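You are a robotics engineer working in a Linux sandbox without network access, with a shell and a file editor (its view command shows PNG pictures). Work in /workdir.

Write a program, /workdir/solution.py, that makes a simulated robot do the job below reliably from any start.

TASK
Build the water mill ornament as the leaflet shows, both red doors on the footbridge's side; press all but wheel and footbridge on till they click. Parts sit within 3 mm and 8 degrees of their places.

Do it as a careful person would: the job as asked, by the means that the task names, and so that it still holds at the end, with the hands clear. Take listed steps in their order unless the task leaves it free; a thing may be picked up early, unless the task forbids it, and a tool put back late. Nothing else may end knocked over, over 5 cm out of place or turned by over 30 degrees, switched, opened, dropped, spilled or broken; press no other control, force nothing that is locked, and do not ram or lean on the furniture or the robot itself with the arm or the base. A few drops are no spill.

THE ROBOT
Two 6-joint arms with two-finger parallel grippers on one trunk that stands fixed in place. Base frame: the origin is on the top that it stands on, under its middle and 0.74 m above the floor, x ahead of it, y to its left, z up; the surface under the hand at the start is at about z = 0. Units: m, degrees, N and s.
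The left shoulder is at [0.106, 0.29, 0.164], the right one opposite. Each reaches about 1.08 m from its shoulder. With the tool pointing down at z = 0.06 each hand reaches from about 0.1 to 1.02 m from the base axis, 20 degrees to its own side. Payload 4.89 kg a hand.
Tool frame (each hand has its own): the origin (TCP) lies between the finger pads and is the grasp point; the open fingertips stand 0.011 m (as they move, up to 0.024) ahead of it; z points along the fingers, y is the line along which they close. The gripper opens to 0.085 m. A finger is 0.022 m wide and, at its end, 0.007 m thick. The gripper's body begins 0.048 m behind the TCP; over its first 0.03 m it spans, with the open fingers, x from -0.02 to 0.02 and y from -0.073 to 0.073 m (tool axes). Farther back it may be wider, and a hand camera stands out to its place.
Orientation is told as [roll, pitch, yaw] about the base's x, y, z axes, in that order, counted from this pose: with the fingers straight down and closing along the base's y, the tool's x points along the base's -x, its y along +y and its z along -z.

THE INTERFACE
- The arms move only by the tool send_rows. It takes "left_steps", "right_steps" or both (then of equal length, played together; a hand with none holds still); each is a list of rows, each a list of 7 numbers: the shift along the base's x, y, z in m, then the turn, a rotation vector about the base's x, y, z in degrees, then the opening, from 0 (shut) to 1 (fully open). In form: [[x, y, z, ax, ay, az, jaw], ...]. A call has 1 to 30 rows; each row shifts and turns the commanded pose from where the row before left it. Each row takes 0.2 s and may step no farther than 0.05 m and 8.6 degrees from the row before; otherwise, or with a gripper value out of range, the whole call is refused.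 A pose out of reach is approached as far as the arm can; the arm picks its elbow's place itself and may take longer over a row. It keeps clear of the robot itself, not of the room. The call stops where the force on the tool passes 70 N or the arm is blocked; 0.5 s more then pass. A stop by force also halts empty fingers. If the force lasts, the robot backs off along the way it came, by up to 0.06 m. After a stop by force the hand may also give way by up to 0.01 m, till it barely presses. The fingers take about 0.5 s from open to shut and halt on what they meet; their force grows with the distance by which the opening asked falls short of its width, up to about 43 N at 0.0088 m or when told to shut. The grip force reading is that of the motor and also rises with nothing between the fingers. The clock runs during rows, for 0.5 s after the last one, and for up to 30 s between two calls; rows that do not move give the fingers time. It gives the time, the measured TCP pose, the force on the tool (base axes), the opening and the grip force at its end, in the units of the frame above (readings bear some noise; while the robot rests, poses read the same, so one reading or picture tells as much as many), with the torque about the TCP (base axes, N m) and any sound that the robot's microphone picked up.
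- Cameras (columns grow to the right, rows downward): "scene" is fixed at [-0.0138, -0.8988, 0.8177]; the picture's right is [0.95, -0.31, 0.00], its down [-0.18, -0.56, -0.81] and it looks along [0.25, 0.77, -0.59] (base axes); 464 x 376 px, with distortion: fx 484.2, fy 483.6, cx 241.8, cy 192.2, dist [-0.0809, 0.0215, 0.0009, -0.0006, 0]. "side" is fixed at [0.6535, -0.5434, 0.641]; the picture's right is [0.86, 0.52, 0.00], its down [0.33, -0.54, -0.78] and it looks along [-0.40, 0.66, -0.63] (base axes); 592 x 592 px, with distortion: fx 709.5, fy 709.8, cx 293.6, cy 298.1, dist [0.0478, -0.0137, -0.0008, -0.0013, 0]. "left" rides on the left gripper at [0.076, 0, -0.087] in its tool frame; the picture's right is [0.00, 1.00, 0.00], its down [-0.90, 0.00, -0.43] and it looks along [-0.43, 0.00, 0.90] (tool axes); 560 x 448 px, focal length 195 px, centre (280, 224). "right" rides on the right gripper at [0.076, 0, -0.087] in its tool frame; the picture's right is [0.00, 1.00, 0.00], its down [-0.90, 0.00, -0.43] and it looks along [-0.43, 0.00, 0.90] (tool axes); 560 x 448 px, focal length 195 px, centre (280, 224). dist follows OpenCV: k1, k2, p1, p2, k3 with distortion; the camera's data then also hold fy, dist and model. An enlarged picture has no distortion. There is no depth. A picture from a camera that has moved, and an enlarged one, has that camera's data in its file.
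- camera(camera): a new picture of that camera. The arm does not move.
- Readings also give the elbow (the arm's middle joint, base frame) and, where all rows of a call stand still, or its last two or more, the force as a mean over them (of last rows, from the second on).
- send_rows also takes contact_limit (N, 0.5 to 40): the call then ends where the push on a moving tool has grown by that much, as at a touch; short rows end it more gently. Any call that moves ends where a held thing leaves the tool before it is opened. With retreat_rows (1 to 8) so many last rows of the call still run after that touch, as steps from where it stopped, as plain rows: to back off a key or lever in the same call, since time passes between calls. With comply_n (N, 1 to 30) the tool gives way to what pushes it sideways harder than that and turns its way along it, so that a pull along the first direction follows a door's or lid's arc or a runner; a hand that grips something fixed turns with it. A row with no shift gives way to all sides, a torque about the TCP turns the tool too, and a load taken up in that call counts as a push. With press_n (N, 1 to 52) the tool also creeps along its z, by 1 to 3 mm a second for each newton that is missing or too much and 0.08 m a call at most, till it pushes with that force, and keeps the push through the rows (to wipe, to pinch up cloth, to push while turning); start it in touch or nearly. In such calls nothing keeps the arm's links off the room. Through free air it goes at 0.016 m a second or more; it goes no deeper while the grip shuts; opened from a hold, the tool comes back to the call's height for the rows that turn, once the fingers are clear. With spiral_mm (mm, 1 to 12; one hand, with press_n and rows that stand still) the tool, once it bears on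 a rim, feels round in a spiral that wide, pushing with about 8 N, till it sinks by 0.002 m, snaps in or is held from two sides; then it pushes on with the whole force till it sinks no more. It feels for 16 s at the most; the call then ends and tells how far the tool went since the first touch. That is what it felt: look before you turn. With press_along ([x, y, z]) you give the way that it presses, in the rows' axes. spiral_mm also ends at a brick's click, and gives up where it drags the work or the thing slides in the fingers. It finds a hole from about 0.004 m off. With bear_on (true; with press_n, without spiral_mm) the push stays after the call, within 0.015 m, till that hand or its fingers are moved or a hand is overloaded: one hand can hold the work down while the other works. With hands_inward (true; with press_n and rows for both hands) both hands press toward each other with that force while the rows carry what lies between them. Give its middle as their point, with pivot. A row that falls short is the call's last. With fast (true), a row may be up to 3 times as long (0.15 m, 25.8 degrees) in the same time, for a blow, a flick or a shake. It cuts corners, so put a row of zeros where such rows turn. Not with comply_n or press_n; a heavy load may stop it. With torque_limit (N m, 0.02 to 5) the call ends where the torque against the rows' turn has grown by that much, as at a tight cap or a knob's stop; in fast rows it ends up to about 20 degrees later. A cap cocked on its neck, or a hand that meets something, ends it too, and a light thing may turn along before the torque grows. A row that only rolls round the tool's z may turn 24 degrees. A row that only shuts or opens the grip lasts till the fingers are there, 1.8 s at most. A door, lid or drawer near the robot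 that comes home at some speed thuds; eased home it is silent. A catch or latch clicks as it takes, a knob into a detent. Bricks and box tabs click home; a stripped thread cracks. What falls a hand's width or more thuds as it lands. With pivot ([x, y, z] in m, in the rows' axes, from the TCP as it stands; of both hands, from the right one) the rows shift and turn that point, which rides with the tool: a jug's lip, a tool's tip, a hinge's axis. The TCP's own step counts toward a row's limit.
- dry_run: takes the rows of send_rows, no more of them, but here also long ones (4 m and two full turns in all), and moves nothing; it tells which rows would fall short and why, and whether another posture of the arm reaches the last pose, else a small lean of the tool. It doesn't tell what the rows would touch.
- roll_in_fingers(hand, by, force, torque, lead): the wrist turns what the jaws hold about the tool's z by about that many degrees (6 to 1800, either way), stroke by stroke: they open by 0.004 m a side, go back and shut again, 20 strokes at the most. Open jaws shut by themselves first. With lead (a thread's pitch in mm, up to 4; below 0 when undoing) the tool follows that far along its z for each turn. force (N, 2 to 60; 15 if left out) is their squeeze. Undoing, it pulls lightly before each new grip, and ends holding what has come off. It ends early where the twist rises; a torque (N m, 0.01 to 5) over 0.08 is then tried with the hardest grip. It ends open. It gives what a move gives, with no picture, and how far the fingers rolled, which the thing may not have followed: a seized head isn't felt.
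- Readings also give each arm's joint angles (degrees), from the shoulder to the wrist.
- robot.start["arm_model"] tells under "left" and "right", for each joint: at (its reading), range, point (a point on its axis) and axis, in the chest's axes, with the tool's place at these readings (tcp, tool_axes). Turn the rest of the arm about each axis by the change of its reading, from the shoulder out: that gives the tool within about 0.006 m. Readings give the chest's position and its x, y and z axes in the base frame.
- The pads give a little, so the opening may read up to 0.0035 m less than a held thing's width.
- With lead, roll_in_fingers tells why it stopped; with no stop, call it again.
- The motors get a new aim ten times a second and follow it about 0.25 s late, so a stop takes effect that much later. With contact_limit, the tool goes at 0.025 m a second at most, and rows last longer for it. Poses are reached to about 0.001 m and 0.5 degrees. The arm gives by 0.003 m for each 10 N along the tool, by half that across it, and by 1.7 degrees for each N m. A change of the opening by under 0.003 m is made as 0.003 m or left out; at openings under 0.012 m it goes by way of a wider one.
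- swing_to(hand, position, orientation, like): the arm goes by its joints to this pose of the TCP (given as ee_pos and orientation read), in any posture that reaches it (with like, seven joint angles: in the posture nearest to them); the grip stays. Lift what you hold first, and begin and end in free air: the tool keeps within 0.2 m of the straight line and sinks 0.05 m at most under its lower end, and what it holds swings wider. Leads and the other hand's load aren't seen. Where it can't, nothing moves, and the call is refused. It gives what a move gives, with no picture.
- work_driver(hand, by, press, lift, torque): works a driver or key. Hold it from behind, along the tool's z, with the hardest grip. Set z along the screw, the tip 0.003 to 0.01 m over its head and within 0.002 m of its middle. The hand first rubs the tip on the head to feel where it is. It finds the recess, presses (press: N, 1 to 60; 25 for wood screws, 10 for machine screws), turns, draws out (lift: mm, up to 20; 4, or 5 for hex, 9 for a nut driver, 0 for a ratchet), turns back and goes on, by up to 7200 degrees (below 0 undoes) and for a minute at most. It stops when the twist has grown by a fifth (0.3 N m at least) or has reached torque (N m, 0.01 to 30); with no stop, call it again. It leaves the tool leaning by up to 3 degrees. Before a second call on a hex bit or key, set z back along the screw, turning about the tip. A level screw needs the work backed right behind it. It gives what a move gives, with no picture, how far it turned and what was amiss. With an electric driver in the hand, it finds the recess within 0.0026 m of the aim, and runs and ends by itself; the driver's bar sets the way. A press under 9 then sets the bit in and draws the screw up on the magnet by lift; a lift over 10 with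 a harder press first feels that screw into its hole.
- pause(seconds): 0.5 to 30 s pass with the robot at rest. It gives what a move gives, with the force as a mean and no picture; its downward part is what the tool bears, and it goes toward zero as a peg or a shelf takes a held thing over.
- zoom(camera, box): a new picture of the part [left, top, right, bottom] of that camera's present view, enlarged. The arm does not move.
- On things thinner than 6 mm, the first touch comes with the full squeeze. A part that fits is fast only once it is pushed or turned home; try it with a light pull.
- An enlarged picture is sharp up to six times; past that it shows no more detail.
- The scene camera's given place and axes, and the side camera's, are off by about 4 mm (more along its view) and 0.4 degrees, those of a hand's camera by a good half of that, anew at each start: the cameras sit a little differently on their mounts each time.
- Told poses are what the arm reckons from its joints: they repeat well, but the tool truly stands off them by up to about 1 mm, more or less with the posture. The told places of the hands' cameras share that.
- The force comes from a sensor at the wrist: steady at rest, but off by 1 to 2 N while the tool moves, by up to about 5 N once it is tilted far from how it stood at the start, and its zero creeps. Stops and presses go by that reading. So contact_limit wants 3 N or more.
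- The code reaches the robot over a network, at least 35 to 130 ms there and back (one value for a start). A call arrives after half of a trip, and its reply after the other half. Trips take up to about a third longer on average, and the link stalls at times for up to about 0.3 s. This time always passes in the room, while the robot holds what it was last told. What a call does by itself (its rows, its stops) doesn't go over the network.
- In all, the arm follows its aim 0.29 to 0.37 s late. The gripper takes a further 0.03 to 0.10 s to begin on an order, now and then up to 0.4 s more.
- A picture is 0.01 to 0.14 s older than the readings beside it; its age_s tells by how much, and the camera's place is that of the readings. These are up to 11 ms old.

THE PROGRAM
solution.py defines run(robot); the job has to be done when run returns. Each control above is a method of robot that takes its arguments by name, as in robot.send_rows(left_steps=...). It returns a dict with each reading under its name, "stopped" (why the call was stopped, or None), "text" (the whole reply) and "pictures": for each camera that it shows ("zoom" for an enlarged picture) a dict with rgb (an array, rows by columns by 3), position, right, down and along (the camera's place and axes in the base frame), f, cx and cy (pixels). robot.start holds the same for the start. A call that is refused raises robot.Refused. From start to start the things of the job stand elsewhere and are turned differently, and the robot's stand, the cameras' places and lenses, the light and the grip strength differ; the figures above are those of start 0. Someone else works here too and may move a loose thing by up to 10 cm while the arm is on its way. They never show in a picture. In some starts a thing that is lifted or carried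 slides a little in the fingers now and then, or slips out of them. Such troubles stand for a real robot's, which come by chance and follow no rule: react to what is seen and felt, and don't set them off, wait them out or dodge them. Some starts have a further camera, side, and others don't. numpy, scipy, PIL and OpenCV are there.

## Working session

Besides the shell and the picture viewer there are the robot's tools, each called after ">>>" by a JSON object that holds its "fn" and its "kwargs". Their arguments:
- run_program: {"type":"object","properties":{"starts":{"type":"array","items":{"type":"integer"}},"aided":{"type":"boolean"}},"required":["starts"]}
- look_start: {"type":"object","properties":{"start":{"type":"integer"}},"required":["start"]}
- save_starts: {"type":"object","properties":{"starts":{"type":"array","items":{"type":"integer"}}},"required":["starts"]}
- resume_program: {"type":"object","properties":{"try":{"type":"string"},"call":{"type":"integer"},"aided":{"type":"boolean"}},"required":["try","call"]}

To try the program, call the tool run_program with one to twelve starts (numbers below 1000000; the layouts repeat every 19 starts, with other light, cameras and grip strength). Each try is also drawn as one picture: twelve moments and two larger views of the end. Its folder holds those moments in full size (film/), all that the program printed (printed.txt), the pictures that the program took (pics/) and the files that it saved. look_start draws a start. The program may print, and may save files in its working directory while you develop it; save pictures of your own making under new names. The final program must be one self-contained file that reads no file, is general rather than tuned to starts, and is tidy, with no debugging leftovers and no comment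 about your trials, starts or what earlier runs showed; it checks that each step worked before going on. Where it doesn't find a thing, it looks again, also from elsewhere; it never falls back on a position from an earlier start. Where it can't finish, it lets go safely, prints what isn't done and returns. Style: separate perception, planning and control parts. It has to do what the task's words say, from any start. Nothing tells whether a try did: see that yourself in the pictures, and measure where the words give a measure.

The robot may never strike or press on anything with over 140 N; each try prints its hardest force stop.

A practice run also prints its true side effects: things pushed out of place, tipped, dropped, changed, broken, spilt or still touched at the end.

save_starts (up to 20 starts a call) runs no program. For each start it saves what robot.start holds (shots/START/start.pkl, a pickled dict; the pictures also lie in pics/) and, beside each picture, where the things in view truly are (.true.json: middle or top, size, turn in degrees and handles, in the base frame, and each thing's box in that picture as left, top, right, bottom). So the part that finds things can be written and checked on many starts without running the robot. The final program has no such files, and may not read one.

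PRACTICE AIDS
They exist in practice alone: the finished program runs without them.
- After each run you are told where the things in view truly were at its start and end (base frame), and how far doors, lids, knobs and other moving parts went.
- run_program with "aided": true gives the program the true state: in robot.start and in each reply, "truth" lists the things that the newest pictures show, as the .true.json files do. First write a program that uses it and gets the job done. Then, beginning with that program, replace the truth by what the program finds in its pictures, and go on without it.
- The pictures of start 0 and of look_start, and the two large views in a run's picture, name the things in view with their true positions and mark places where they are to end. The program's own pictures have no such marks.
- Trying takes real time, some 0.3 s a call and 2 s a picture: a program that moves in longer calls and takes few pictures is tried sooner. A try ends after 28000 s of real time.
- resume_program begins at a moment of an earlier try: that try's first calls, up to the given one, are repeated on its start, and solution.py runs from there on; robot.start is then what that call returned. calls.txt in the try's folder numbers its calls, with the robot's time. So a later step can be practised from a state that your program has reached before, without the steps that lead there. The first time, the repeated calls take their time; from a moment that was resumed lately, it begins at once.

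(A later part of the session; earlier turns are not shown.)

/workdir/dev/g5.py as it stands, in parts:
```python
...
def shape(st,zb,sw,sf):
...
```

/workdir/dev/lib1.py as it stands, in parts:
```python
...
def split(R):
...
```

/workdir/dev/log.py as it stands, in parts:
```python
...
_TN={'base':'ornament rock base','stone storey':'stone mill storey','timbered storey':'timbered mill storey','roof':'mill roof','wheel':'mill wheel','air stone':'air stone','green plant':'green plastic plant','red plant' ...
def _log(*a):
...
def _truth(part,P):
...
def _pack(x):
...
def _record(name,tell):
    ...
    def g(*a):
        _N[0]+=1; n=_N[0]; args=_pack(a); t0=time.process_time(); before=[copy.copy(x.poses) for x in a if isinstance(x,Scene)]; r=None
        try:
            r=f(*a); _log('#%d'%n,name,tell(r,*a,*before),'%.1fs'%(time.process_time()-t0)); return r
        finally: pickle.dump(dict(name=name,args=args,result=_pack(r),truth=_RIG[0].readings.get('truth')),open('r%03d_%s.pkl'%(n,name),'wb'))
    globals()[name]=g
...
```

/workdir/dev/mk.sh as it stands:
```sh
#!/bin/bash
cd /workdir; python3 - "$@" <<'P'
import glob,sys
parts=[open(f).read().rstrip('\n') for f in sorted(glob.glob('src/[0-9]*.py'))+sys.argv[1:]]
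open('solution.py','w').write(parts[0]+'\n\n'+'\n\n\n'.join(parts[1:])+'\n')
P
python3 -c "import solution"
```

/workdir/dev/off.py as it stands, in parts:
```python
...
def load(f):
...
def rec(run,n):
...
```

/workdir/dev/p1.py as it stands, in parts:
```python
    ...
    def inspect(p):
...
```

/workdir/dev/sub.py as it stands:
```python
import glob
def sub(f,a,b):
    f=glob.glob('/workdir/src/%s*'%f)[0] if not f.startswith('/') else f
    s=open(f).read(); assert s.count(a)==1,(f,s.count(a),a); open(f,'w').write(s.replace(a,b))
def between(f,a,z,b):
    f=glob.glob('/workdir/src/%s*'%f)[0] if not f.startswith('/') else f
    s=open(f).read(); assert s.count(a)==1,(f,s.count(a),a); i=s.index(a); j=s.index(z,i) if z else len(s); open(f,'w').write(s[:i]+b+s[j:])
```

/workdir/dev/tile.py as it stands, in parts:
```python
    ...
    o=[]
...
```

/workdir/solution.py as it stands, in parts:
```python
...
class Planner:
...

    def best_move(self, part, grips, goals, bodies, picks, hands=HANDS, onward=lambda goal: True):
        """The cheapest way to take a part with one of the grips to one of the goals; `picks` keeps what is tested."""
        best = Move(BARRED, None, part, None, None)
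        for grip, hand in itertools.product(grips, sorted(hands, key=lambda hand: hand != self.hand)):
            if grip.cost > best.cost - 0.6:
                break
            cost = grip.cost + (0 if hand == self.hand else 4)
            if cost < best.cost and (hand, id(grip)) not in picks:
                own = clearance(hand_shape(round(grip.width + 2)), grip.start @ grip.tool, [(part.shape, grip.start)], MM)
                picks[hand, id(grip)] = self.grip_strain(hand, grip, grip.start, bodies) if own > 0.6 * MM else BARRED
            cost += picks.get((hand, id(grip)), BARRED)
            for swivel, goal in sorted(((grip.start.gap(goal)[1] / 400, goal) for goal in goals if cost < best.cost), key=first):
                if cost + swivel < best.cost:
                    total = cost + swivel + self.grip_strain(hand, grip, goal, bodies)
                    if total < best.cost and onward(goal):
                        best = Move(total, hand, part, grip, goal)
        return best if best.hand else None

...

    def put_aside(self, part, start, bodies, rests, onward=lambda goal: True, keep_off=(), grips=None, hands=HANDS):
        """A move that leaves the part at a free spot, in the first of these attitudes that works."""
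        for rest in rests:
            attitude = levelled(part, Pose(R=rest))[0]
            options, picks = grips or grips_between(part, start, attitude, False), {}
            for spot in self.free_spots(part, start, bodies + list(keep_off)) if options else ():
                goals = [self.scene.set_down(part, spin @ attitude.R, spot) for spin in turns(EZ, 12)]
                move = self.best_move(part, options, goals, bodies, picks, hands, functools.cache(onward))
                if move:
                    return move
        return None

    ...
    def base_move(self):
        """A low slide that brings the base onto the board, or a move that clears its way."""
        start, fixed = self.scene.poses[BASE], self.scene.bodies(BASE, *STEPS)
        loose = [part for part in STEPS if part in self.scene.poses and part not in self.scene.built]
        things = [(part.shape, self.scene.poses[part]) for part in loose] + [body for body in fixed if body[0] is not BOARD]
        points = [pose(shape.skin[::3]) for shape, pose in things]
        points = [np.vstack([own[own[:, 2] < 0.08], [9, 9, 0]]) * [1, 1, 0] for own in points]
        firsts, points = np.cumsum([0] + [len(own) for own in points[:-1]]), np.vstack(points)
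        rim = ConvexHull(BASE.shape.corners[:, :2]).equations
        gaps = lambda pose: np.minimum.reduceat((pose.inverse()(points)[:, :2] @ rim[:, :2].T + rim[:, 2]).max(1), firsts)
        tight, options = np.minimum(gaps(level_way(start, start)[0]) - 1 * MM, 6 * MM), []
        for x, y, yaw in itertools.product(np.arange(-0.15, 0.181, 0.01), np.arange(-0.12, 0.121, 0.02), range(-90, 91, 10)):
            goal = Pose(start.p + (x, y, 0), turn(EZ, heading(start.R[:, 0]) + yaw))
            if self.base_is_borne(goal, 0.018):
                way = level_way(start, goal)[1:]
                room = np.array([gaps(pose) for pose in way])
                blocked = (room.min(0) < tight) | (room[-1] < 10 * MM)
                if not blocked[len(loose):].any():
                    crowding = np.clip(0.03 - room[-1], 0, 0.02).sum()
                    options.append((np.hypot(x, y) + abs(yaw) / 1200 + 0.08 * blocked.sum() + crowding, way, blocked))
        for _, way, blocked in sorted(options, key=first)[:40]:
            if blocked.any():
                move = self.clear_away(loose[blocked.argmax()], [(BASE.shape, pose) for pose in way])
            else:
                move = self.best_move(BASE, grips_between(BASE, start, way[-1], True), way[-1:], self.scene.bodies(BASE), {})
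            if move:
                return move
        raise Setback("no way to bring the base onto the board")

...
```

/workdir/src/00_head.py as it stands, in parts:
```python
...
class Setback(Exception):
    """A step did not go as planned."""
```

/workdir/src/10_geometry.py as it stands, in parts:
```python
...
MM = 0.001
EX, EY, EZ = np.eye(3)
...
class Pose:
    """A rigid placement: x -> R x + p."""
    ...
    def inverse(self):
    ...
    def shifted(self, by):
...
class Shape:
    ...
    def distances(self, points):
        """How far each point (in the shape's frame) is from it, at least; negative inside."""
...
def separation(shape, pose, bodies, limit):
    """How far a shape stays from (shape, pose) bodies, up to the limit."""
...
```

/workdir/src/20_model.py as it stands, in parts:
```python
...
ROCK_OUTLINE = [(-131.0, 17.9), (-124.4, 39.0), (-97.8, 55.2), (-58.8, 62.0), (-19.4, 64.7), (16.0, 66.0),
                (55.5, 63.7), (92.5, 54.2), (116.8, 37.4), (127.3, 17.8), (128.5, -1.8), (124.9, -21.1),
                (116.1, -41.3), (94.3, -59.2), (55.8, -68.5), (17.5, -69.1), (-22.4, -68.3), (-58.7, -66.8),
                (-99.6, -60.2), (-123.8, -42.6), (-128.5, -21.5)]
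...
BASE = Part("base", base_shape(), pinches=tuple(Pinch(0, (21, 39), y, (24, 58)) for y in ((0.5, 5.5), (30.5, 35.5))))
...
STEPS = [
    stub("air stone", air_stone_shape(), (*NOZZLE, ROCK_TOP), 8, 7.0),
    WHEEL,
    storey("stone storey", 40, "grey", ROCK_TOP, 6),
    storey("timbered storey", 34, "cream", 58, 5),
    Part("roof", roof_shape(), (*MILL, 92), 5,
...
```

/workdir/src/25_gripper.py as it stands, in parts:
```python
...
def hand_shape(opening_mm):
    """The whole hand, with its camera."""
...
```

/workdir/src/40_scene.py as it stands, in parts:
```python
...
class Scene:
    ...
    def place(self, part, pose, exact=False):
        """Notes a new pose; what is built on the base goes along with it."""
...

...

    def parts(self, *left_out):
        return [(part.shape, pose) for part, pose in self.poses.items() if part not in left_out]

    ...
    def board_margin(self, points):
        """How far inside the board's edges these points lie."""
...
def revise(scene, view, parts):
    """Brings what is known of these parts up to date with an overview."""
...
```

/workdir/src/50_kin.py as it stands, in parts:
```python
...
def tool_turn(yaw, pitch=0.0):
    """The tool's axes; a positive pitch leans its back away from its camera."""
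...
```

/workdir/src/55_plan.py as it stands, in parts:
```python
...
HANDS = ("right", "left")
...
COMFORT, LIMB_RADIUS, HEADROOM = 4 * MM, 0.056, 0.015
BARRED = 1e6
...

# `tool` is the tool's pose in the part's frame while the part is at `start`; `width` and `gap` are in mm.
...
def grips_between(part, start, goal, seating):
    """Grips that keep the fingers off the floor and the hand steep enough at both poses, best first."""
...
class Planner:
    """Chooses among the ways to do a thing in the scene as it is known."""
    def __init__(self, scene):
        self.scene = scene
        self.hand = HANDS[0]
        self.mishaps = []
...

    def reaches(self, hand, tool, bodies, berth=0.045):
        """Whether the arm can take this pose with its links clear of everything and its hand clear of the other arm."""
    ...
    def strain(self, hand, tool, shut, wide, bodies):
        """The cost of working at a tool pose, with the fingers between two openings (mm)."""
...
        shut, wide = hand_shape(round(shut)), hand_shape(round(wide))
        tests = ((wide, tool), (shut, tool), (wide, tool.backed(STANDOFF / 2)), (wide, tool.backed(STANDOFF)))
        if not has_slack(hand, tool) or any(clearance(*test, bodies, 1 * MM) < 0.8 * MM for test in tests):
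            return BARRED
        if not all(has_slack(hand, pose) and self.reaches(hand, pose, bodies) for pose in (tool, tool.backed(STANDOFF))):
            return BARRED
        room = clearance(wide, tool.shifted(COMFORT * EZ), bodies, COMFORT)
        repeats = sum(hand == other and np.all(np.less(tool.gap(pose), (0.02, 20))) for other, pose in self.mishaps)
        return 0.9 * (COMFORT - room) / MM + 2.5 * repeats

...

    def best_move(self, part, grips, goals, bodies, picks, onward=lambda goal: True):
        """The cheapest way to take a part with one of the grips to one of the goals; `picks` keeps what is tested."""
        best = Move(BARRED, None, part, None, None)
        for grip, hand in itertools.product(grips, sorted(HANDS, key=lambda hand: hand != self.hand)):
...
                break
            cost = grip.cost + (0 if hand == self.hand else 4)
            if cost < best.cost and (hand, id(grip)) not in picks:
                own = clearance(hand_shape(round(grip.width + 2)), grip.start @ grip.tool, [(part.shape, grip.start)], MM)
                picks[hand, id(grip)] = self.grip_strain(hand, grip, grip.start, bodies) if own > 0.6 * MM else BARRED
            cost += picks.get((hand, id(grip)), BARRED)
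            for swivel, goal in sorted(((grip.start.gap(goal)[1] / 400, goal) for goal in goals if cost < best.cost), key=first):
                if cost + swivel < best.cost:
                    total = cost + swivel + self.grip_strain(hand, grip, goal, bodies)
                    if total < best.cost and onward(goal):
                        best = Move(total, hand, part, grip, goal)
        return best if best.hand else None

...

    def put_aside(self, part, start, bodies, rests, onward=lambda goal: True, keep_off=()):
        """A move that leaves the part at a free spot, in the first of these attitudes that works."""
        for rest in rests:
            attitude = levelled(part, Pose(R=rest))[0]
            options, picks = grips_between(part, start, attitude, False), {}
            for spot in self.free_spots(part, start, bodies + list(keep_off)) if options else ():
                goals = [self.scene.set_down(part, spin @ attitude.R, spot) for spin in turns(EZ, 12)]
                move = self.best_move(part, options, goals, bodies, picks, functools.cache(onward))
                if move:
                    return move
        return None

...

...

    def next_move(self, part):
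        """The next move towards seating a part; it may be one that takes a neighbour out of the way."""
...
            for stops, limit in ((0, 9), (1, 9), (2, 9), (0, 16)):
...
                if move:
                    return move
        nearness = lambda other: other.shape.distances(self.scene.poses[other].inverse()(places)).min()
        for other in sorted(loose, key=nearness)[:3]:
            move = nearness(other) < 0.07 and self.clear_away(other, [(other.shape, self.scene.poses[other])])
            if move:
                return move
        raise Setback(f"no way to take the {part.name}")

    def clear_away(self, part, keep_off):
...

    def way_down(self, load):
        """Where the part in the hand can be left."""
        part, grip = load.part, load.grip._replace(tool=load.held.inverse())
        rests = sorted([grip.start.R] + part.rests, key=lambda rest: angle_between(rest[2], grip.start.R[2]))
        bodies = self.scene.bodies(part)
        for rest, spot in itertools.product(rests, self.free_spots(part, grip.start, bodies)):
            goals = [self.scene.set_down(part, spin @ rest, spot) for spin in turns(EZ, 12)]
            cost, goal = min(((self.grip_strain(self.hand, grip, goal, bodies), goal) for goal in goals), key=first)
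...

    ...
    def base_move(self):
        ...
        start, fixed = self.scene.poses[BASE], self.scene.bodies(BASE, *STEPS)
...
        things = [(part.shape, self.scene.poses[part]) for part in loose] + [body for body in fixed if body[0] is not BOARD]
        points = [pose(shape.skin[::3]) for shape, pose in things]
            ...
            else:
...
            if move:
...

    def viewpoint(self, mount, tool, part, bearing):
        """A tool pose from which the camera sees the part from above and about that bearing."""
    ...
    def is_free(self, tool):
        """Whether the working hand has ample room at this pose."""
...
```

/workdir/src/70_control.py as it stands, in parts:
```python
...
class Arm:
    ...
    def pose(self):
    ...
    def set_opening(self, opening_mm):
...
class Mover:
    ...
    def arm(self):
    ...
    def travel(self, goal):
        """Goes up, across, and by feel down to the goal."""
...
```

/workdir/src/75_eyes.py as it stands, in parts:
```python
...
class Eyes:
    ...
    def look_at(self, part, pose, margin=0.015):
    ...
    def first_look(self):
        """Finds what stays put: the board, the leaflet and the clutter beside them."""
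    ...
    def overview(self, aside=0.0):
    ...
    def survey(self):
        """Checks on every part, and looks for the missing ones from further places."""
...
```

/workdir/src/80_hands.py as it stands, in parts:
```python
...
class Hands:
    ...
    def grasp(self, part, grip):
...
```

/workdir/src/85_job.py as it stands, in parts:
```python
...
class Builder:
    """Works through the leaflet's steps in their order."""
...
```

```bash
cd /workdir/dev; python3 - <<'E'
from sub import *
sub('55','BARRED = 1e6\n','BARRED = 1e6\nPATIENCE = 20000  # tool poses that one search may test\n')
sub('55','''        self.mishaps = []

''','''        self.mishaps = []
        self.patience = PATIENCE

''')
sub('55','''        shut, wide = hand_shape(round(shut)), hand_shape(round(wide))
''','''        self.patience -= 1
        shut, wide = hand_shape(round(shut)), hand_shape(round(wide))
''')
sub('55','if grip.cost > best.cost - 0.6:','if grip.cost > best.cost - 0.6 or self.patience < 0:')
between('55','    def next_move(self, part):','    def way_down','''    def afresh(self, search, *arguments, **options):
        self.patience = PATIENCE
        return search(*arguments, **options)

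    def next_move(self, part):
        """The next move towards seating a part; it may be one that takes a neighbour out of the way."""
        start, seat, bodies = self.scene.poses[part], self.scene.seat(part), self.scene.bodies(part)
        loose = [other for other in self.scene.loose_parts() if other is not part]
        places = [seat(part.shape.middle)]
        covered = separation(part.shape, seat, [(other.shape, self.scene.poses[other]) for other in loose], 3 * MM) < 3 * MM
        if not covered and self.afresh(self.route, part, seat, bodies, 0, 16):
            places.append(start(part.shape.middle))
            for stops, limit in ((0, 9), (1, 9), (2, 9), (0, 16)):
                move = self.afresh(self.route, part, start, bodies, stops, limit)
                if move:
                    return move
        nearness = lambda other: other.shape.distances(self.scene.poses[other].inverse()(places)).min()
        for other in sorted(loose, key=nearness)[:3]:
            move = nearness(other) < 0.07 and self.clear_away(other, [(other.shape, self.scene.poses[other])])
            if move:
                return move
        raise Setback(f"no way to take the {part.name}")

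    def clear_away(self, part, keep_off):
        return self.afresh(self.put_aside, part, self.scene.poses[part], self.scene.bodies(part), part.rests, keep_off=keep_off)

''')
sub('55','keep_off=(), grips=None, hands=HANDS):','keep_off=()):')
sub('55','options, picks = grips or grips_between','options, picks = grips_between')
sub('55','picks, hands, functools.cache(onward))','picks, functools.cache(onward))')
sub('55','bodies, picks, hands=HANDS, onward=','bodies, picks, onward=')
sub('55','itertools.product(grips, sorted(hands, key=','itertools.product(grips, sorted(HANDS, key=')
sub('55','''        loose = [part for part in STEPS if part in self.scene.poses and part not in self.scene.built]
''','''        loose = self.scene.loose_parts()
''')
sub('55','''move = self.best_move(BASE, grips_between(BASE, start, way[-1], True), way[-1:], self.scene.bodies(BASE), {})''','''grips = grips_between(BASE, start, way[-1], True)
                move = self.afresh(self.best_move, BASE, grips, way[-1:], self.scene.bodies(BASE), {})''')
sub('40','''    def parts(self, *left_out):''','''    def loose_parts(self):
        return [part for part in STEPS if part in self.poses and part not in self.built]

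    def parts(self, *left_out):''')
E
cat > h1.py <<'E'
from off import *
import time,signal
k,a,r,t=rec('018_start6',9)
part,views,sc=a; sc.place(part,r[0],True)
t0=time.time(); m=Planner(sc).next_move(part); print(m.part.name,m.cost,time.time()-t0)
E
OMP_NUM_THREADS=1 timeout 300 python3 h1.py;  OMP_NUM_THREADS=1 timeout 300 python3 p1.py 24 31
cat > drops.py <<'E'
import random
def _true(part):
    t=[x for x in _RIG[0].readings.get('truth',[]) if x['name']==_TN.get(part.name,part.name)]
    return np.array(t[0]['centre']) if t else None
def _dump(name,*a):
    _N[0]+=1; pickle.dump(dict(name=name,args=_pack(a),result=_pack(None),truth=_RIG[0].readings.get('truth')),open('r%03d_%s.pkl'%(_N[0],name),'wb'))
def _collect(robot):
    b=Builder(robot); sc,pl,mv,ey,hd=b.scene,b.planner,b.mover,b.eyes,b.hands
    ey.first_look(); ey.survey(); rng=random.Random(int(sc.board.p[1]*1e5))
    parts=list(STEPS); rng.shuffle(parts); t0=time.time()
    for part in parts:
        if time.time()-t0>1000: break
        try:
            ey.inspect(part); start=sc.poses[part]
            m=pl.afresh(pl.best_move,part,grips_between(part,start,start,False),[start],sc.bodies(part),{})
            if not m or m.hand!=pl.hand: continue
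            hd.grasp(part,m.grip)
            mv.arm.move(mv.arm.pose.shifted(0.02*EZ),step=0.005)
            B=sc.poses[BASE]; kind=rng.random()
            for _ in range(50):
                if kind<0.5: at=B(np.r_[np.multiply(rng.choice(ROCK_OUTLINE),rng.uniform(.85,1.1)),0]*MM)
                elif kind<0.75: at=B(np.r_[rng.uniform(-100,100),rng.uniform(-50,50),0]*MM)
                else: o=rng.choice(sc.loose_parts()); at=sc.poses[o](o.shape.middle)+[rng.uniform(-.025,.025),rng.uniform(-.025,.025),0]
                T=Pose((at[0],at[1],0.135),tool_turn(rng.uniform(-90,90),rng.choice([0,0,20,-20])))
                if sc.board_margin(at)>0.02 and pl.is_free(T): break
            mv.travel(T); mv.load=None; mv.arm.set_opening(85)
            view=ey.overview(); c=_true(part)
            if c is None: _log('lost',part.name); continue
            _dump('dropview',part,view,sc)
            known=Pose(c+[rng.gauss(0,.004),rng.gauss(0,.004),0]-part.shape.middle); sc.place(part,known); views=[]; h=rng.uniform(0,360)
            for bearing in (40,220,130,310):
                tool=pl.viewpoint(mv.arm.mount,mv.arm.pose,part,h+bearing)
                if tool: mv.travel(tool); views.append(ey.look_at(part,known,0.03))
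            _dump('dropped',part,views,sc); _log('DROPPED',part.name,_truth(part,None),_truth(part,known))
            revise(sc,view,[p for p in parts[parts.index(part)+1:]])
        except Setback as s: print(s); mv.load=None
def run(robot):
    t=threading.Timer(2400,_watchdog); t.daemon=True; t.start()
    try: _collect(robot)
    finally: t.cancel()
E
cd ..; bash dev/mk.sh dev/log.py dev/drops.py; rm -f log.txt
```

```text
timbered storey 1.2589648274577372 1.150721549987793
24 bas(1.3 0/0) d0/70 air(1.5 8/8) air(7.0 30/60) air(1.6 0/0) whe(1.1 1/0) sto(1.2 0/0) tim(1.4 0/0) roo(1.4 0/0) chi(1.2 2/2) chi(7.1 35/52) chi(1.6 0/0) foo(1.6 0/0) gre(1.3 0/0) gre(7.8 45/52) gre(4.0 15/15) press:r7 red(7.8 45/52) red(4.1 15/15) 30s
31 air(7.1 30/60) air(1.6 0/0) whe(1.1 1/0) !!view <left> sto(6.1 15/15) sto(2.8 7/7) tim(1.4 0/0) roo(1.5 0/0) chi(1.1 2/2) chi(7.0 28/60) chi(1.6 0/0) foo(2.3 7/7) gre(1.3 0/0) gre(7.8 45/52) gre(4.2 15/15) press:l7 red(8.4 38/60) red(4.1 15/15) 79s
```

>>> {"fn": "run_program", "kwargs": {"starts": [38,40,46,52,56], "aided": true}}

```text
start 38: the program ran to its end; ended at 389 s after 206 calls; force stops 0; side effects: none; picture: runs/019_start38/film.png
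truly, at the start (base frame, m): ornament rock base middle [0.259, 0.044, 0.038], turned -149.0 degrees; mill wheel middle [0.308, -0.163, 0.047], turned -88.0 degrees; footbridge middle [0.5, -0.123, 0.019], turned -127.0 degrees; air stone middle [0.398, -0.126, 0.016], turned 107.0 degrees; stone mill storey middle [0.362, 0.324, 0.032], turned 99.0 degrees; timbered mill storey middle [0.442, 0.252, 0.029], turned 26.0 degrees; mill roof middle [0.446, 0.157, 0.03], turned -88.0 degrees; chimney pot middle [0.437, -0.062, 0.016], turned 138.0 degrees; green plastic plant middle [0.445, -0.025, 0.015], turned 51.0 degrees; red plastic plant middle [0.499, 0.082, 0.015], turned -37.0 degrees; water mill leaflet middle [0.635, 0.049, 0.133], turned -88.0 degrees; orange towel middle [0.439, 0.519, 0.022], its own corners [[0.529, 0.53, 0.003], [0.446, 0.619, 0.003], [0.355, 0.63, 0.022], [0.358, 0.391, 0.005]], 30% lying open; blue project board middle [0.37, 0.039, 0.005], turned -88.0 degrees; wooden wheel rest middle [0.308, -0.163, 0.031], turned -88.0 degrees
truly, at the end (base frame, m): ornament rock base middle [0.259, 0.044, 0.038], turned -149.0 degrees; mill wheel middle [0.379, 0.271, 0.029], turned -78.0 degrees; footbridge middle [0.343, 0.141, 0.037], turned -57.0 degrees; air stone middle [0.438, -0.162, 0.016], turned -49.0 degrees; stone mill storey middle [0.362, 0.325, 0.032], turned 99.0 degrees; timbered mill storey middle [0.453, -0.202, 0.029], turned -24.0 degrees; mill roof middle [0.338, -0.068, 0.024], turned 44.0 degrees; chimney pot middle [0.437, -0.062, 0.016], turned 138.0 degrees; green plastic plant middle [0.36, -0.086, 0.015], turned -140.0 degrees; red plastic plant middle [0.499, 0.082, 0.015], turned -37.0 degrees; wooden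 wheel rest middle [0.308, -0.163, 0.031], turned -88.0 degrees; blue project board middle [0.37, 0.039, 0.005], turned -88.0 degrees; water mill leaflet middle [0.635, 0.049, 0.133], turned -88.0 degrees
the wheel has been moved
the stone storey was not caught

start 40: the program ran to its end; ended at 337 s after 178 calls; force stops 0; side effects: none; picture: runs/019_start40/film.png
truly, at the start (base frame, m): ornament rock base middle [0.304, 0.052, 0.038], turned -90.0 degrees; mill wheel middle [0.284, -0.148, 0.047], turned -90.0 degrees; footbridge middle [0.384, -0.152, 0.019], turned -90.0 degrees; air stone middle [0.492, 0.094, 0.016], turned -145.0 degrees; stone mill storey middle [0.353, 0.282, 0.032], turned -174.0 degrees; timbered mill storey middle [0.436, 0.254, 0.029], turned -46.0 degrees; mill roof middle [0.434, 0.168, 0.03], turned -90.0 degrees; chimney pot middle [0.342, -0.143, 0.016], turned 102.0 degrees; green plastic plant middle [0.472, -0.032, 0.015], turned 37.0 degrees; red plastic plant middle [0.448, -0.078, 0.015], turned -2.0 degrees; water mill leaflet middle [0.645, 0.056, 0.133], turned -90.0 degrees; orange towel middle [0.439, 0.519, 0.022], its own corners [[0.529, 0.531, 0.003], [0.446, 0.62, 0.003], [0.354, 0.63, 0.022], [0.358, 0.391, 0.005]], 30% lying open; blue project board middle [0.354, 0.053, 0.005], turned -90.0 degrees; wooden wheel rest middle [0.284, -0.148, 0.031], turned -90.0 degrees
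truly, at the end (base frame, m): ornament rock base middle [0.304, 0.052, 0.038], turned -90.0 degrees; mill wheel middle [-0.021, 0.302, 0.028], turned 178.0 degrees; footbridge middle [0.31, -0.04, 0.037], turned 106.0 degrees; air stone middle [0.492, 0.094, 0.016], turned -143.0 degrees; stone mill storey middle [0.519, -0.039, 0.028], turned -63.0 degrees; timbered mill storey middle [0.154, -0.107, 0.025], turned 108.0 degrees; mill roof middle [0.343, -0.119, 0.037], turned 73.0 degrees; chimney pot middle [0.319, -0.14, 0.016], turned 98.0 degrees; green plastic plant middle [0.47, 0.05, 0.015], turned -22.0 degrees; red plastic plant middle [0.412, -0.074, 0.015], turned 62.0 degrees; blue project board middle [0.354, 0.053, 0.005], turned -90.0 degrees; wooden wheel rest middle [0.279, -0.148, 0.031], turned -92.0 degrees; water mill leaflet middle [0.645, 0.056, 0.133], turned -90.0 degrees
the chimney pot is not as it seemed

start 46: the program ran to its end; ended at 323 s after 161 calls; force stops 0; side effects: none; picture: runs/019_start46/film.png
truly, at the start (base frame, m): ornament rock base middle [0.22, 0.043, 0.038], turned -92.0 degrees; mill wheel middle [0.194, -0.156, 0.047], turned -92.0 degrees; footbridge middle [0.33, -0.13, 0.019], turned 170.0 degrees; air stone middle [0.362, 0.21, 0.016], turned -131.0 degrees; stone mill storey middle [0.332, 0.318, 0.032], turned -142.0 degrees; timbered mill storey middle [0.244, 0.227, 0.029], turned -136.0 degrees; mill roof middle [0.352, 0.155, 0.03], turned -92.0 degrees; chimney pot middle [0.251, -0.133, 0.016], turned 170.0 degrees; green plastic plant middle [0.368, -0.043, 0.015], turned -64.0 degrees; red plastic plant middle [0.355, 0.018, 0.015], turned -38.0 degrees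; water mill leaflet middle [0.54, 0.062, 0.133], turned -91.0 degrees; orange towel middle [0.339, 0.519, 0.022], its own corners [[0.429, 0.53, 0.003], [0.346, 0.619, 0.003], [0.255, 0.63, 0.022], [0.258, 0.391, 0.005]], 30% lying open; blue project board middle [0.269, 0.042, 0.005], turned -92.0 degrees; wooden wheel rest middle [0.194, -0.156, 0.031], turned -92.0 degrees
truly, at the end (base frame, m): ornament rock base middle [0.22, 0.043, 0.038], turned -92.0 degrees; mill wheel middle [0.481, 0.471, 0.02], turned -4.0 degrees; footbridge middle [0.233, 0.182, 0.033], turned -44.0 degrees; air stone middle [0.361, 0.211, 0.016], turned -130.0 degrees; stone mill storey middle [0.332, 0.318, 0.032], turned -142.0 degrees; timbered mill storey middle [0.249, -0.151, 0.032], turned -65.0 degrees; mill roof middle [0.131, -0.086, 0.035], turned -137.0 degrees; chimney pot middle [0.24, -0.151, 0.016], turned 16.0 degrees; green plastic plant middle [0.368, -0.043, 0.015], turned -64.0 degrees; red plastic plant middle [0.355, 0.018, 0.015], turned -38.0 degrees; water mill leaflet middle [0.54, 0.062, 0.133], turned -91.0 degrees; blue project board middle [0.269, 0.042, 0.005], turned -92.0 degrees; wooden wheel rest middle [0.193, -0.156, 0.031], turned -92.0 degrees
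the stone storey is no longer where it was
no clear path

start 52: the program ran to its end; ended at 309 s after 162 calls; force stops 0; side effects: none; picture: runs/019_start52/film.png
truly, at the start (base frame, m): ornament rock base middle [0.206, -0.039, 0.038], turned -88.0 degrees; mill wheel middle [0.191, -0.238, 0.047], turned -88.0 degrees; footbridge middle [0.268, -0.238, 0.019], turned -169.0 degrees; air stone middle [0.363, -0.053, 0.016], turned 146.0 degrees; stone mill storey middle [0.342, 0.189, 0.032], turned -92.0 degrees; timbered mill storey middle [0.324, -0.005, 0.029], turned 10.0 degrees; mill roof middle [0.332, 0.081, 0.03], turned -88.0 degrees; chimney pot middle [0.433, -0.101, 0.007], turned 9.0 degrees; green plastic plant middle [0.312, -0.097, 0.015], turned -72.0 degrees; red plastic plant middle [0.39, -0.221, 0.015], turned -154.0 degrees; water mill leaflet middle [0.548, -0.022, 0.133], turned -90.0 degrees; wooden wheel rest middle [0.191, -0.238, 0.031], turned -88.0 degrees; blue project board middle [0.255, -0.036, 0.005], turned -88.0 degrees
truly, at the end (base frame, m): ornament rock base middle [0.206, -0.039, 0.038], turned -88.0 degrees; mill wheel middle [0.079, -0.175, 0.02], turned -100.0 degrees; footbridge middle [0.224, -0.04, 0.04], turned -176.0 degrees; air stone middle [0.363, -0.053, 0.016], turned 146.0 degrees; stone mill storey middle [0.298, 0.128, 0.032], turned -120.0 degrees; timbered mill storey middle [0.358, -0.012, 0.029], turned 75.0 degrees; mill roof middle [0.065, -0.072, 0.014], turned 147.0 degrees; chimney pot middle [0.433, -0.101, 0.007], turned 9.0 degrees; green plastic plant middle [0.312, -0.097, 0.015], turned -72.0 degrees; red plastic plant middle [0.39, -0.221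, 0.015], turned -154.0 degrees; blue project board middle [0.255, -0.036, 0.005], turned -88.0 degrees; water mill leaflet middle [0.548, -0.022, 0.133], turned -90.0 degrees; wooden wheel rest middle [0.191, -0.238, 0.031], turned -88.0 degrees; orange towel middle [0.339, 0.419, 0.022], its own corners [[0.429, 0.43, 0.003], [0.346, 0.519, 0.003], [0.255, 0.53, 0.022], [0.258, 0.291, 0.005]], 30% lying open
no clear path
the right hand did not get there: stopped in row 11 (right hand): the held thing left the tool; the commanded pose is now the measured one

start 56: the program crashed; ended at 4 s after 2 calls; force stops 1, the hardest at 70 N; side effects: none; picture: runs/019_start56/film.png
truly, at the start (base frame, m): ornament rock base middle [0.22, -0.001, 0.038], turned -90.0 degrees; mill wheel middle [0.2, -0.2, 0.047], turned -90.0 degrees; footbridge middle [0.312, -0.216, 0.019], turned 2.0 degrees; air stone middle [0.317, -0.141, 0.016], turned 142.0 degrees; stone mill storey middle [0.164, 0.229, 0.032], turned -59.0 degrees; timbered mill storey middle [0.317, 0.204, 0.029], turned -62.0 degrees; mill roof middle [0.397, 0.109, 0.03], turned 3.0 degrees; chimney pot middle [0.393, -0.066, 0.016], turned -113.0 degrees; green plastic plant middle [0.357, 0.013, 0.015], turned 92.0 degrees; red plastic plant middle [0.398, -0.155, 0.015], turned 79.0 degrees; water mill leaflet middle [0.548, 0.013, 0.133], turned -91.0 degrees; orange towel middle [0.339, 0.469, 0.022], its own corners [[0.429, 0.48, 0.003], [0.346, 0.569, 0.003], [0.255, 0.58, 0.022], [0.258, 0.341, 0.005]], 30% lying open; blue project board middle [0.27, 0.0, 0.005], turned -90.0 degrees; wooden wheel rest middle [0.2, -0.2, 0.031], turned -90.0 degrees
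truly, at the end (base frame, m): ornament rock base middle [0.22, -0.001, 0.038], turned -90.0 degrees; mill wheel middle [0.2, -0.2, 0.047], turned -90.0 degrees; footbridge middle [0.312, -0.216, 0.019], turned 2.0 degrees; air stone middle [0.317, -0.141, 0.016], turned 142.0 degrees; stone mill storey middle [0.164, 0.229, 0.032], turned -59.0 degrees; timbered mill storey middle [0.317, 0.204, 0.029], turned -62.0 degrees; mill roof middle [0.397, 0.109, 0.03], turned 3.0 degrees; chimney pot middle [0.393, -0.066, 0.016], turned -113.0 degrees; green plastic plant middle [0.357, 0.013, 0.015], turned 92.0 degrees; red plastic plant middle [0.398, -0.155, 0.015], turned 79.0 degrees; water mill leaflet middle [0.548, 0.013, 0.133], turned -91.0 degrees; blue project board middle [0.27, 0.0, 0.005], turned -90.0 degrees; wooden wheel rest middle [0.2, -0.2, 0.031], turned -90.0 degrees
Traceback (most recent call last):
  File "solution.py", line 2108, in run
    try: _collect(robot)
         ~~~~~~~~^^^^^^^
  File "solution.py", line 2078, in _collect
    ey.first_look(); ey.survey(); rng=random.Random(int(sc.board.p[1]*1e5))
    ~~~~~~~~~~~~~^^
  File "solution.py", line 1620, in first_look
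    self.mover.park(hand)
    ~~~~~~~~~~~~~~~^^^^^^
  File "solution.py", line 1572, in park
    arm.move(Pose((*arm.pose.p[:2], max(arm.pose.p[2], LOOKOUT)), arm.pose.R), PARKED[hand])
    ~~~~~~~~^^^^^^^^^^^^^^^^^^^^^^^^^^^^^^^^^^^^^^^^^^^^^^^^^^^^^^^^^^^^^^^^^^^^^^^^^^^^^^^^
  File "solution.py", line 1510, in move
    raise Setback(f"the {self.hand} hand did not get there: {stopped or 'it fell short'}")
<run_path>.Setback: the right hand did not get there: stopped in row 3 (right hand): the force on the tool passed its limit at 70 N (the readings are from after the stop); the commanded pose is now the measured one
```

```bash
cd /workdir; cat runs/019_start56/calls.txt | cut -c1-600; cat runs/019_start56/log.txt; ls shots
```

```text
1 2.5 s send_rows
2 3.5 s send_rows
2/4    ! ['stopped in row 3 (right hand): the force on the tool passed its limit at 70 N (the readings are from after the stop); the commanded pose is now the measured one']
2/4 SETBACK the right hand did not get there: stopped in row 3 (right hand): the force on the tool passed its limit at 70 N (the readings are from after the stop); the commanded pose is now the measured one @ move < park < first_look < _collect < run
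0
1
10
11
12
13
14
15
16
17
18
2
3
4
5
6
7
8
9
```

View /workdir/runs/019_start56/film.png

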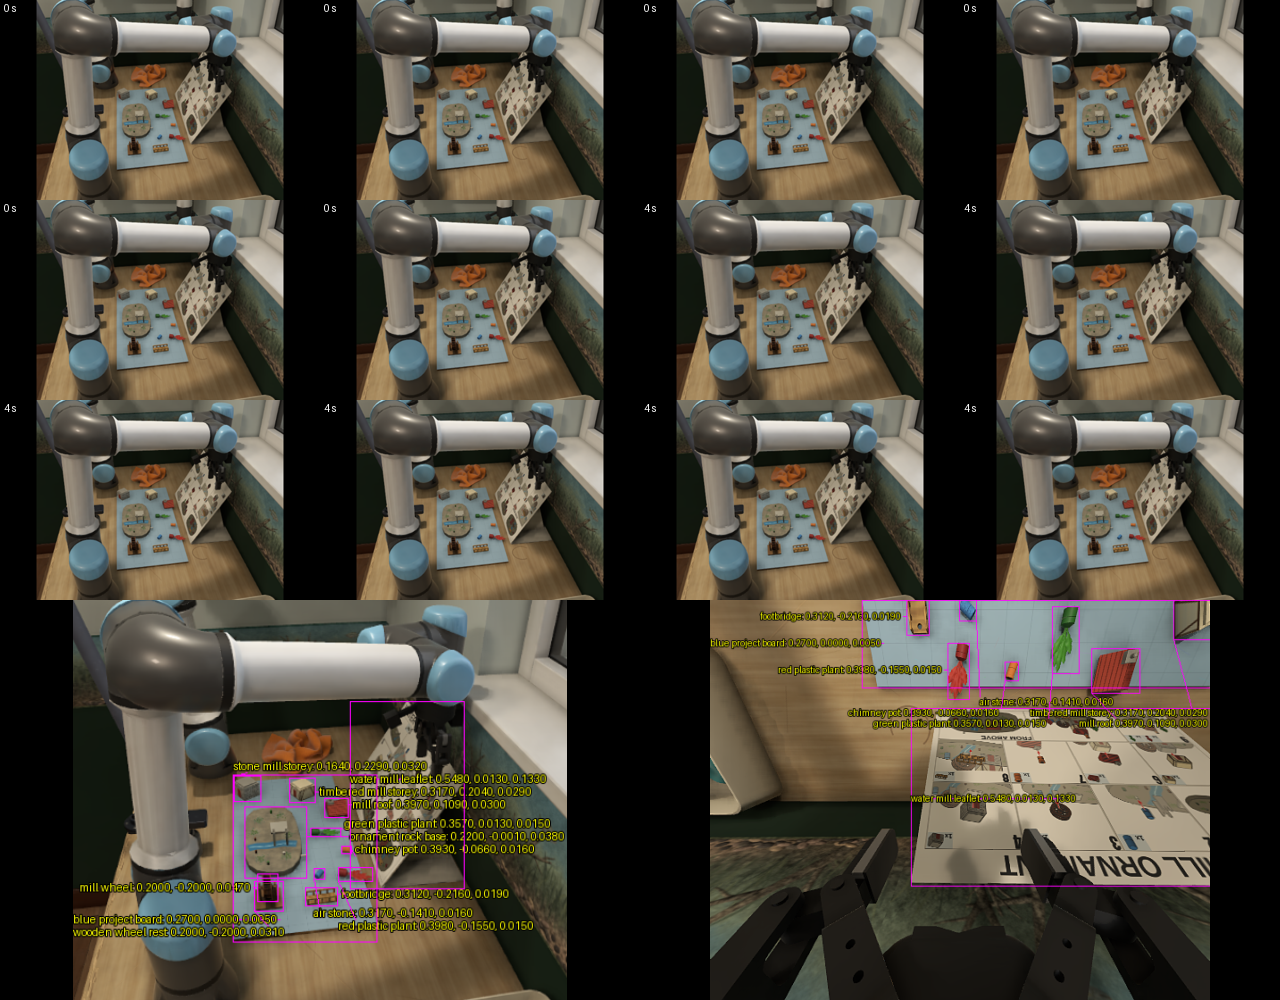

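>>> {"fn": "save_starts", "kwargs": {"starts": [56,37,75,94,57,58,60,61,62,63,64,66,67,68,69,70,71,72,73,74]}}

```text
shots/56: start.pkl, pics/000_scene.true.json, pics/000_right.true.json, pics/000_left.true.json, pics/000_side.true.json
shots/37: start.pkl, pics/000_scene.true.json, pics/000_right.true.json, pics/000_left.true.json, pics/000_side.true.json
shots/75: start.pkl, pics/000_scene.true.json, pics/000_right.true.json, pics/000_left.true.json, pics/000_side.true.json
shots/94: start.pkl, pics/000_scene.true.json, pics/000_right.true.json, pics/000_left.true.json, pics/000_side.true.json
shots/57: start.pkl, pics/000_scene.true.json, pics/000_right.true.json, pics/000_left.true.json, pics/000_side.true.json
shots/58: start.pkl, pics/000_scene.true.json, pics/000_right.true.json, pics/000_left.true.json, pics/000_side.true.json
shots/60: start.pkl, pics/000_scene.true.json, pics/000_right.true.json, pics/000_left.true.json, pics/000_side.true.json
shots/61: start.pkl, pics/000_scene.true.json, pics/000_right.true.json, pics/000_left.true.json, pics/000_side.true.json
shots/62: start.pkl, pics/000_scene.true.json, pics/000_right.true.json, pics/000_left.true.json, pics/000_side.true.json
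shots/63: start.pkl, pics/000_scene.true.json, pics/000_right.true.json, pics/000_left.true.json, pics/000_side.true.json
shots/64: start.pkl, pics/000_scene.true.json, pics/000_right.true.json, pics/000_left.true.json, pics/000_side.true.json
shots/66: start.pkl, pics/000_scene.true.json, pics/000_right.true.json, pics/000_left.true.json, pics/000_side.true.json
shots/67: start.pkl, pics/000_scene.true.json, pics/000_right.true.json, pics/000_left.true.json, pics/000_side.true.json
shots/68: start.pkl, pics/000_scene.true.json, pics/000_right.true.json, pics/000_left.true.json, pics/000_side.true.json
shots/69: start.pkl, pics/000_scene.true.json, pics/000_right.true.json, pics/000_left.true.json, pics/000_side.true.json
shots/70: start.pkl, pics/000_scene.true.json, pics/000_right.true.json, pics/000_left.true.json, pics/000_side.true.json
shots/71: start.pkl, pics/000_scene.true.json, pics/000_right.true.json, pics/000_left.true.json, pics/000_side.true.json
shots/72: start.pkl, pics/000_scene.true.json, pics/000_right.true.json, pics/000_left.true.json, pics/000_side.true.json
shots/73: start.pkl, pics/000_scene.true.json, pics/000_right.true.json, pics/000_left.true.json, pics/000_side.true.json
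shots/74: start.pkl, pics/000_scene.true.json, pics/000_right.true.json, pics/000_left.true.json, pics/000_side.true.json
```

```bash
cd /workdir; python3 - <<'E'
import pickle,glob,json,numpy as np
np.set_printoptions(precision=3,suppress=True,linewidth=200)
rows=[]
for d in glob.glob('shots/*'):
    n=int(d.split('/')[1]); s=pickle.load(open(d+'/start.pkl','rb'))
    T={}
    for f in glob.glob(d+'/pics/*.true.json'):
        j=json.load(open(f)); 
        for x in (j if isinstance(j,list) else j.get('things',j.get('truth',[]))): T[x['name']]=x
    b=T.get('blue project board',{}).get('centre'); l=T.get('water mill leaflet',{}).get('centre')
    rows.append((n%19,n,np.array(s['left_ee_pos']),np.array(s['left_orientation']),np.array(s['right_ee_pos']),np.array(s['right_orientation']),b and b[:2],l and l[:2],list(s['pictures'])[-1]))
for r in sorted(rows,key=lambda r:r[:2]): print(*r)
E
cat runs/019_start56/pics/*.json | head -30; ls runs/019_start56/pics runs/019_start56/film
```

```text
0 0 [0.547 0.449 0.338] [ 0.  -0.1  0. ] [ 0.556 -0.073  0.313] [-0.1  0.   0. ] [0.37, 0.039] [0.635, 0.049] side
0 57 [0.571 0.433 0.313] [ 0.  -0.1 -0.2] [ 0.551 -0.107  0.27 ] [0. 0. 0.] [0.37, 0.039] [0.635, 0.049] side
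1 1 [0.561 0.025 0.345] [ 0.1 -0.1  0.1] [ 0.539 -0.457  0.29 ] [0. 0. 0.] [0.302, -0.105] [0.577, -0.02] side
1 58 [0.559 0.05  0.255] [0.  0.1 0.2] [ 0.484 -0.493  0.307] [0.1 0.  0. ] [0.302, -0.105] [0.577, -0.02] side
2 2 [0.573 0.42  0.257] [0.  0.1 0. ] [ 0.544 -0.138  0.32 ] [ 0.3 -0.1 -0.1] [0.354, 0.052] [0.645, 0.056] side
3 3 [0.63  0.171 0.28 ] [ 0.   0.  -0.1] [ 0.575 -0.27   0.274] [0. 0. 0.] [0.309, -0.053] [0.588, -0.085] side
3 60 [0.617 0.219 0.269] [0.  0.  0.1] [ 0.522 -0.207  0.34 ] [0. 0. 0.] [0.309, -0.053] [0.588, -0.085] side
4 4 [0.463 0.317 0.332] [0. 0. 0.] [ 0.544 -0.135  0.276] [0. 0. 0.] [0.364, -0.01] [0.635, 0.0] side
4 61 [0.616 0.333 0.281] [0. 0. 0.] [ 0.549 -0.113  0.349] [ 0.  -0.1  0. ] [0.364, -0.01] [0.635, 0.0] side
5 5 [0.575 0.255 0.305] [ 0.1 -0.1  0.1] [ 0.614 -0.304  0.277] [0. 0. 0.] [0.37, -0.05] [0.65, -0.054] side
5 62 [0.57  0.197 0.338] [0.  0.  0.1] [ 0.57  -0.329  0.294] [ 0.1  0.1 -0.1] [0.37, -0.05] [0.65, -0.054] side
6 6 [0.517 0.218 0.343] [0. 0. 0.] [ 0.515 -0.223  0.292] [ 0.   0.1 -0.1] [0.37, 0.0] [0.642, -0.032] side
6 63 [0.52  0.21  0.268] [ 0.   0.  -0.1] [ 0.5   -0.256  0.308] [0. 0. 0.] [0.37, 0.0] [0.642, -0.032] side
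7 7 [0.547 0.27  0.319] [0. 0. 0.] [ 0.567 -0.206  0.337] [ 0.  -0.1  0. ] [0.37, -0.05] [0.646, -0.091] side
7 64 [0.52  0.21  0.304] [0. 0. 0.] [ 0.514 -0.224  0.342] [ 0.  -0.1  0.1] [0.37, -0.05] [0.646, -0.091] side
8 8 [0.537 0.399 0.302] [ 0.1 -0.1 -0.1] [ 0.457 -0.128  0.302] [ 0.  -0.1  0. ] [0.269, 0.042] [0.54, 0.062] side
9 9 [0.553 0.094 0.278] [0. 0. 0.] [ 0.526 -0.274  0.283] [0. 0. 0.] [0.362, -0.045] [0.637, -0.057] side
9 66 [0.531 0.181 0.263] [0. 0. 0.] [ 0.599 -0.363  0.346] [-0.2  0.   0.1] [0.362, -0.045] [0.637, -0.056] side
10 10 [0.608 0.369 0.314] [0. 0. 0.] [ 0.527 -0.193  0.299] [0. 0. 0.] [0.32, 0.0] [0.59, -0.016] side
10 67 [0.495 0.263 0.294] [0. 0. 0.] [ 0.543 -0.14   0.301] [0. 0. 0.] [0.32, 0.0] [0.59, -0.016] side
11 11 [0.441 0.431 0.352] [0.  0.1 0. ] [ 0.559 -0.042  0.267] [0. 0. 0.] [0.32, 0.05] [0.585, 0.05] side
11 68 [0.443 0.436 0.36 ] [0. 0. 0.] [ 0.474 -0.012  0.294] [0. 0. 0.] [0.32, 0.05] [0.585, 0.05] side
12 12 [0.528 0.453 0.346] [ 0.  -0.1 -0.1] [ 0.468 -0.081  0.292] [0. 0. 0.] [0.262, 0.028] [0.535, 0.05] side
12 69 [0.588 0.394 0.287] [0. 0. 0.] [ 0.466 -0.096  0.359] [ 0.  -0.1  0.1] [0.262, 0.028] [0.535, 0.05] side
13 13 [0.495 0.347 0.264] [ 0.  -0.1  0. ] [ 0.588 -0.135  0.284] [0. 0. 0.] [0.366, 0.02] [0.648, 0.007] side
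13 70 [0.526 0.363 0.354] [0.  0.1 0. ] [ 0.556 -0.079  0.344] [0. 0. 0.] [0.366, 0.02] [0.648, 0.007] side
14 14 [0.538 0.157 0.304] [0. 0. 0.] [ 0.518 -0.215  0.318] [0.1 0.1 0. ] [0.255, -0.036] [0.548, -0.022] side
14 71 [0.519 0.214 0.254] [0. 0. 0.] [ 0.529 -0.3    0.354] [0. 0. 0.] [0.255, -0.036] [0.548, -0.022] side
15 15 [0.494 0.266 0.295] [0. 0. 0.] [ 0.541 -0.148  0.268] [0. 0. 0.] [0.37, 0.064] [0.639, 0.039] side
15 72 [0.614 0.412 0.282] [0. 0. 0.] [ 0.52  -0.21   0.344] [0. 0. 0.] None [0.639, 0.039] side
16 16 [0.467 0.082 0.342] [0. 0. 0.] [ 0.564 -0.335  0.251] [0.  0.1 0. ] [0.36, -0.058] [0.625, -0.057] side
16 73 [0.534 0.173 0.328] [0.  0.1 0. ] [ 0.486 -0.28   0.356] [0. 0. 0.] [0.36, -0.058] [0.625, -0.057] side
17 17 [0.615 0.427 0.303] [0. 0. 0.] [ 0.555 -0.083  0.336] [0. 0. 0.] [0.359, 0.065] [0.629, 0.092] side
17 74 [0.503 0.385 0.281] [0.  0.1 0. ] [ 0.56  -0.035  0.326] [ 0.  -0.1  0. ] [0.359, 0.065] [0.629, 0.092] side
18 18 [0.565 0.242 0.354] [0.  0.  0.1] [ 0.532 -0.179  0.329] [-0.1  0.   0. ] None [0.548, 0.013] side
18 37 [0.567 0.293 0.3  ] [0. 0. 0.] [ 0.456 -0.131  0.328] [ 0.  -0.1  0. ] [0.27, 0.0] [0.548, 0.013] side
18 56 [0.499 0.256 0.34 ] [0. 0. 0.] [ 0.54  -0.154  0.279] [0. 0. 0.] [0.27, 0.0] [0.548, 0.013] side
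18 75 [0.471 0.305 0.301] [0.1 0.  0. ] [ 0.53  -0.184  0.349] [0.  0.1 0.1] None [0.548, 0.013] side
18 94 [0.584 0.269 0.298] [0. 0. 0.] [ 0.456 -0.134  0.29 ] [ 0.  -0.1  0. ] [0.27, 0.0] [0.548, 0.013] side
{"position": [0.4237, 0.2561, 0.4263], "right": [0.0003, 1.0, 0.0007], "down": [0.9022, -0.0006, 0.4313], "along": [0.4313, 0.0004, -0.9022], "f": 194.7, "cx": 280.0, "cy": 224.0, "age_s": 0.028}{"position": [0.4645, -0.1533, 0.3678], "right": [0.0013, 1.0, 0.0011], "down": [0.902, -0.0017, 0.4317], "along": [0.4317, 0.0005, -0.902], "f": 194.7, "cx": 280.0, "cy": 224.0, "age_s": 0.016}{"position": [0.2104, -1.0102, 0.7937], "right": [0.9887, -0.15, 0.0], "down": [-0.0833, -0.5492, -0.8316], "along": [0.1247, 0.8222, -0.5554], "f": 484.2, "cx": 241.8, "cy": 192.2, "fy": 483.6, "dist": [-0.0809, 0.0215, 0.0009, -0.0006, 0], "model": "radial", "age_s": 0.107}{"position": [-0.3187, -1.2424, 0.9959], "right": [0.9171, -0.3987, 0.0], "down": [-0.2182, -0.5019, -0.837], "along": [0.3337, 0.7676, -0.5472], "f": 791.0, "cx": 293.6, "cy": 298.1, "fy": 791.4, "dist": [0.0478, -0.0137, -0.0008, -0.0013, 0], "model": "radial", "age_s": 0.073}runs/019_start56/film:
00_0s.png
01_0s.png
02_0s.png
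03_0s.png
04_0s.png
05_0s.png
06_4s.png
07_4s.png
08_4s.png
09_4s.png
10_4s.png
11_4s.png

runs/019_start56/pics:
000_left.json
000_left.png
000_right.json
000_right.png
000_scene.json
000_scene.png
000_side.json
000_side.png
```

```bash
cd /workdir; python3 - <<'E'
import cv2,numpy as np
a=[cv2.imread('runs/019_start56/'+f) for f in ('film/00_0s.png','film/11_4s.png','pics/000_side.png','pics/000_right.png')]
print([x.shape for x in a])
a=[cv2.resize(x,(int(x.shape[1]*560/x.shape[0]),560)) for x in a]
r=[np.hstack(a[:2]),np.hstack(a[2:])]; w=max(x.shape[1] for x in r)
cv2.imwrite('view/a.png',np.vstack([np.pad(x,((0,0),(0,w-x.shape[1]),(0,0))) for x in r]))
import pickle
s=pickle.load(open('shots/56/start.pkl','rb')); print(s['text'][:1500])
E
```

```text
[(400, 640, 3), (400, 640, 3), (592, 592, 3), (448, 560, 3)]
t: 0.0
left_ee_pos: [0.499, 0.2561, 0.3398]
left_orientation: [0.0, 0.0, 0.0]
left_contact_force: [0.0, 0.0, 0.0]
left_torque: [0.0, 0.0, 0.0]
left_opening: 0.0853
left_finger_force: 0.0
left_joint angles: [3.9, -5.8, 0.0, 96.5, 90.7, 90.0, 3.9]
left_elbow: [0.0171, 0.4158, 0.587]
right_ee_pos: [0.5396, -0.154, 0.2789]
right_orientation: [0.0, 0.0, 0.0]
right_contact_force: [0.0, 0.0, 0.0]
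right_torque: [0.0, 0.0, 0.0]
right_opening: 0.0853
right_finger_force: 0.1
right_joint angles: [14.9, 6.1, 0.0, 93.5, 99.7, 90.0, 14.9]
right_elbow: [0.1019, -0.4019, 0.5871]
chest position: [0.0, 0.0001, 0.1642]
chest axes: [[1.0, 0.0, 0.0], [0.0, 1.0, 0.0], [0.0, 0.0, 1.0]]
```

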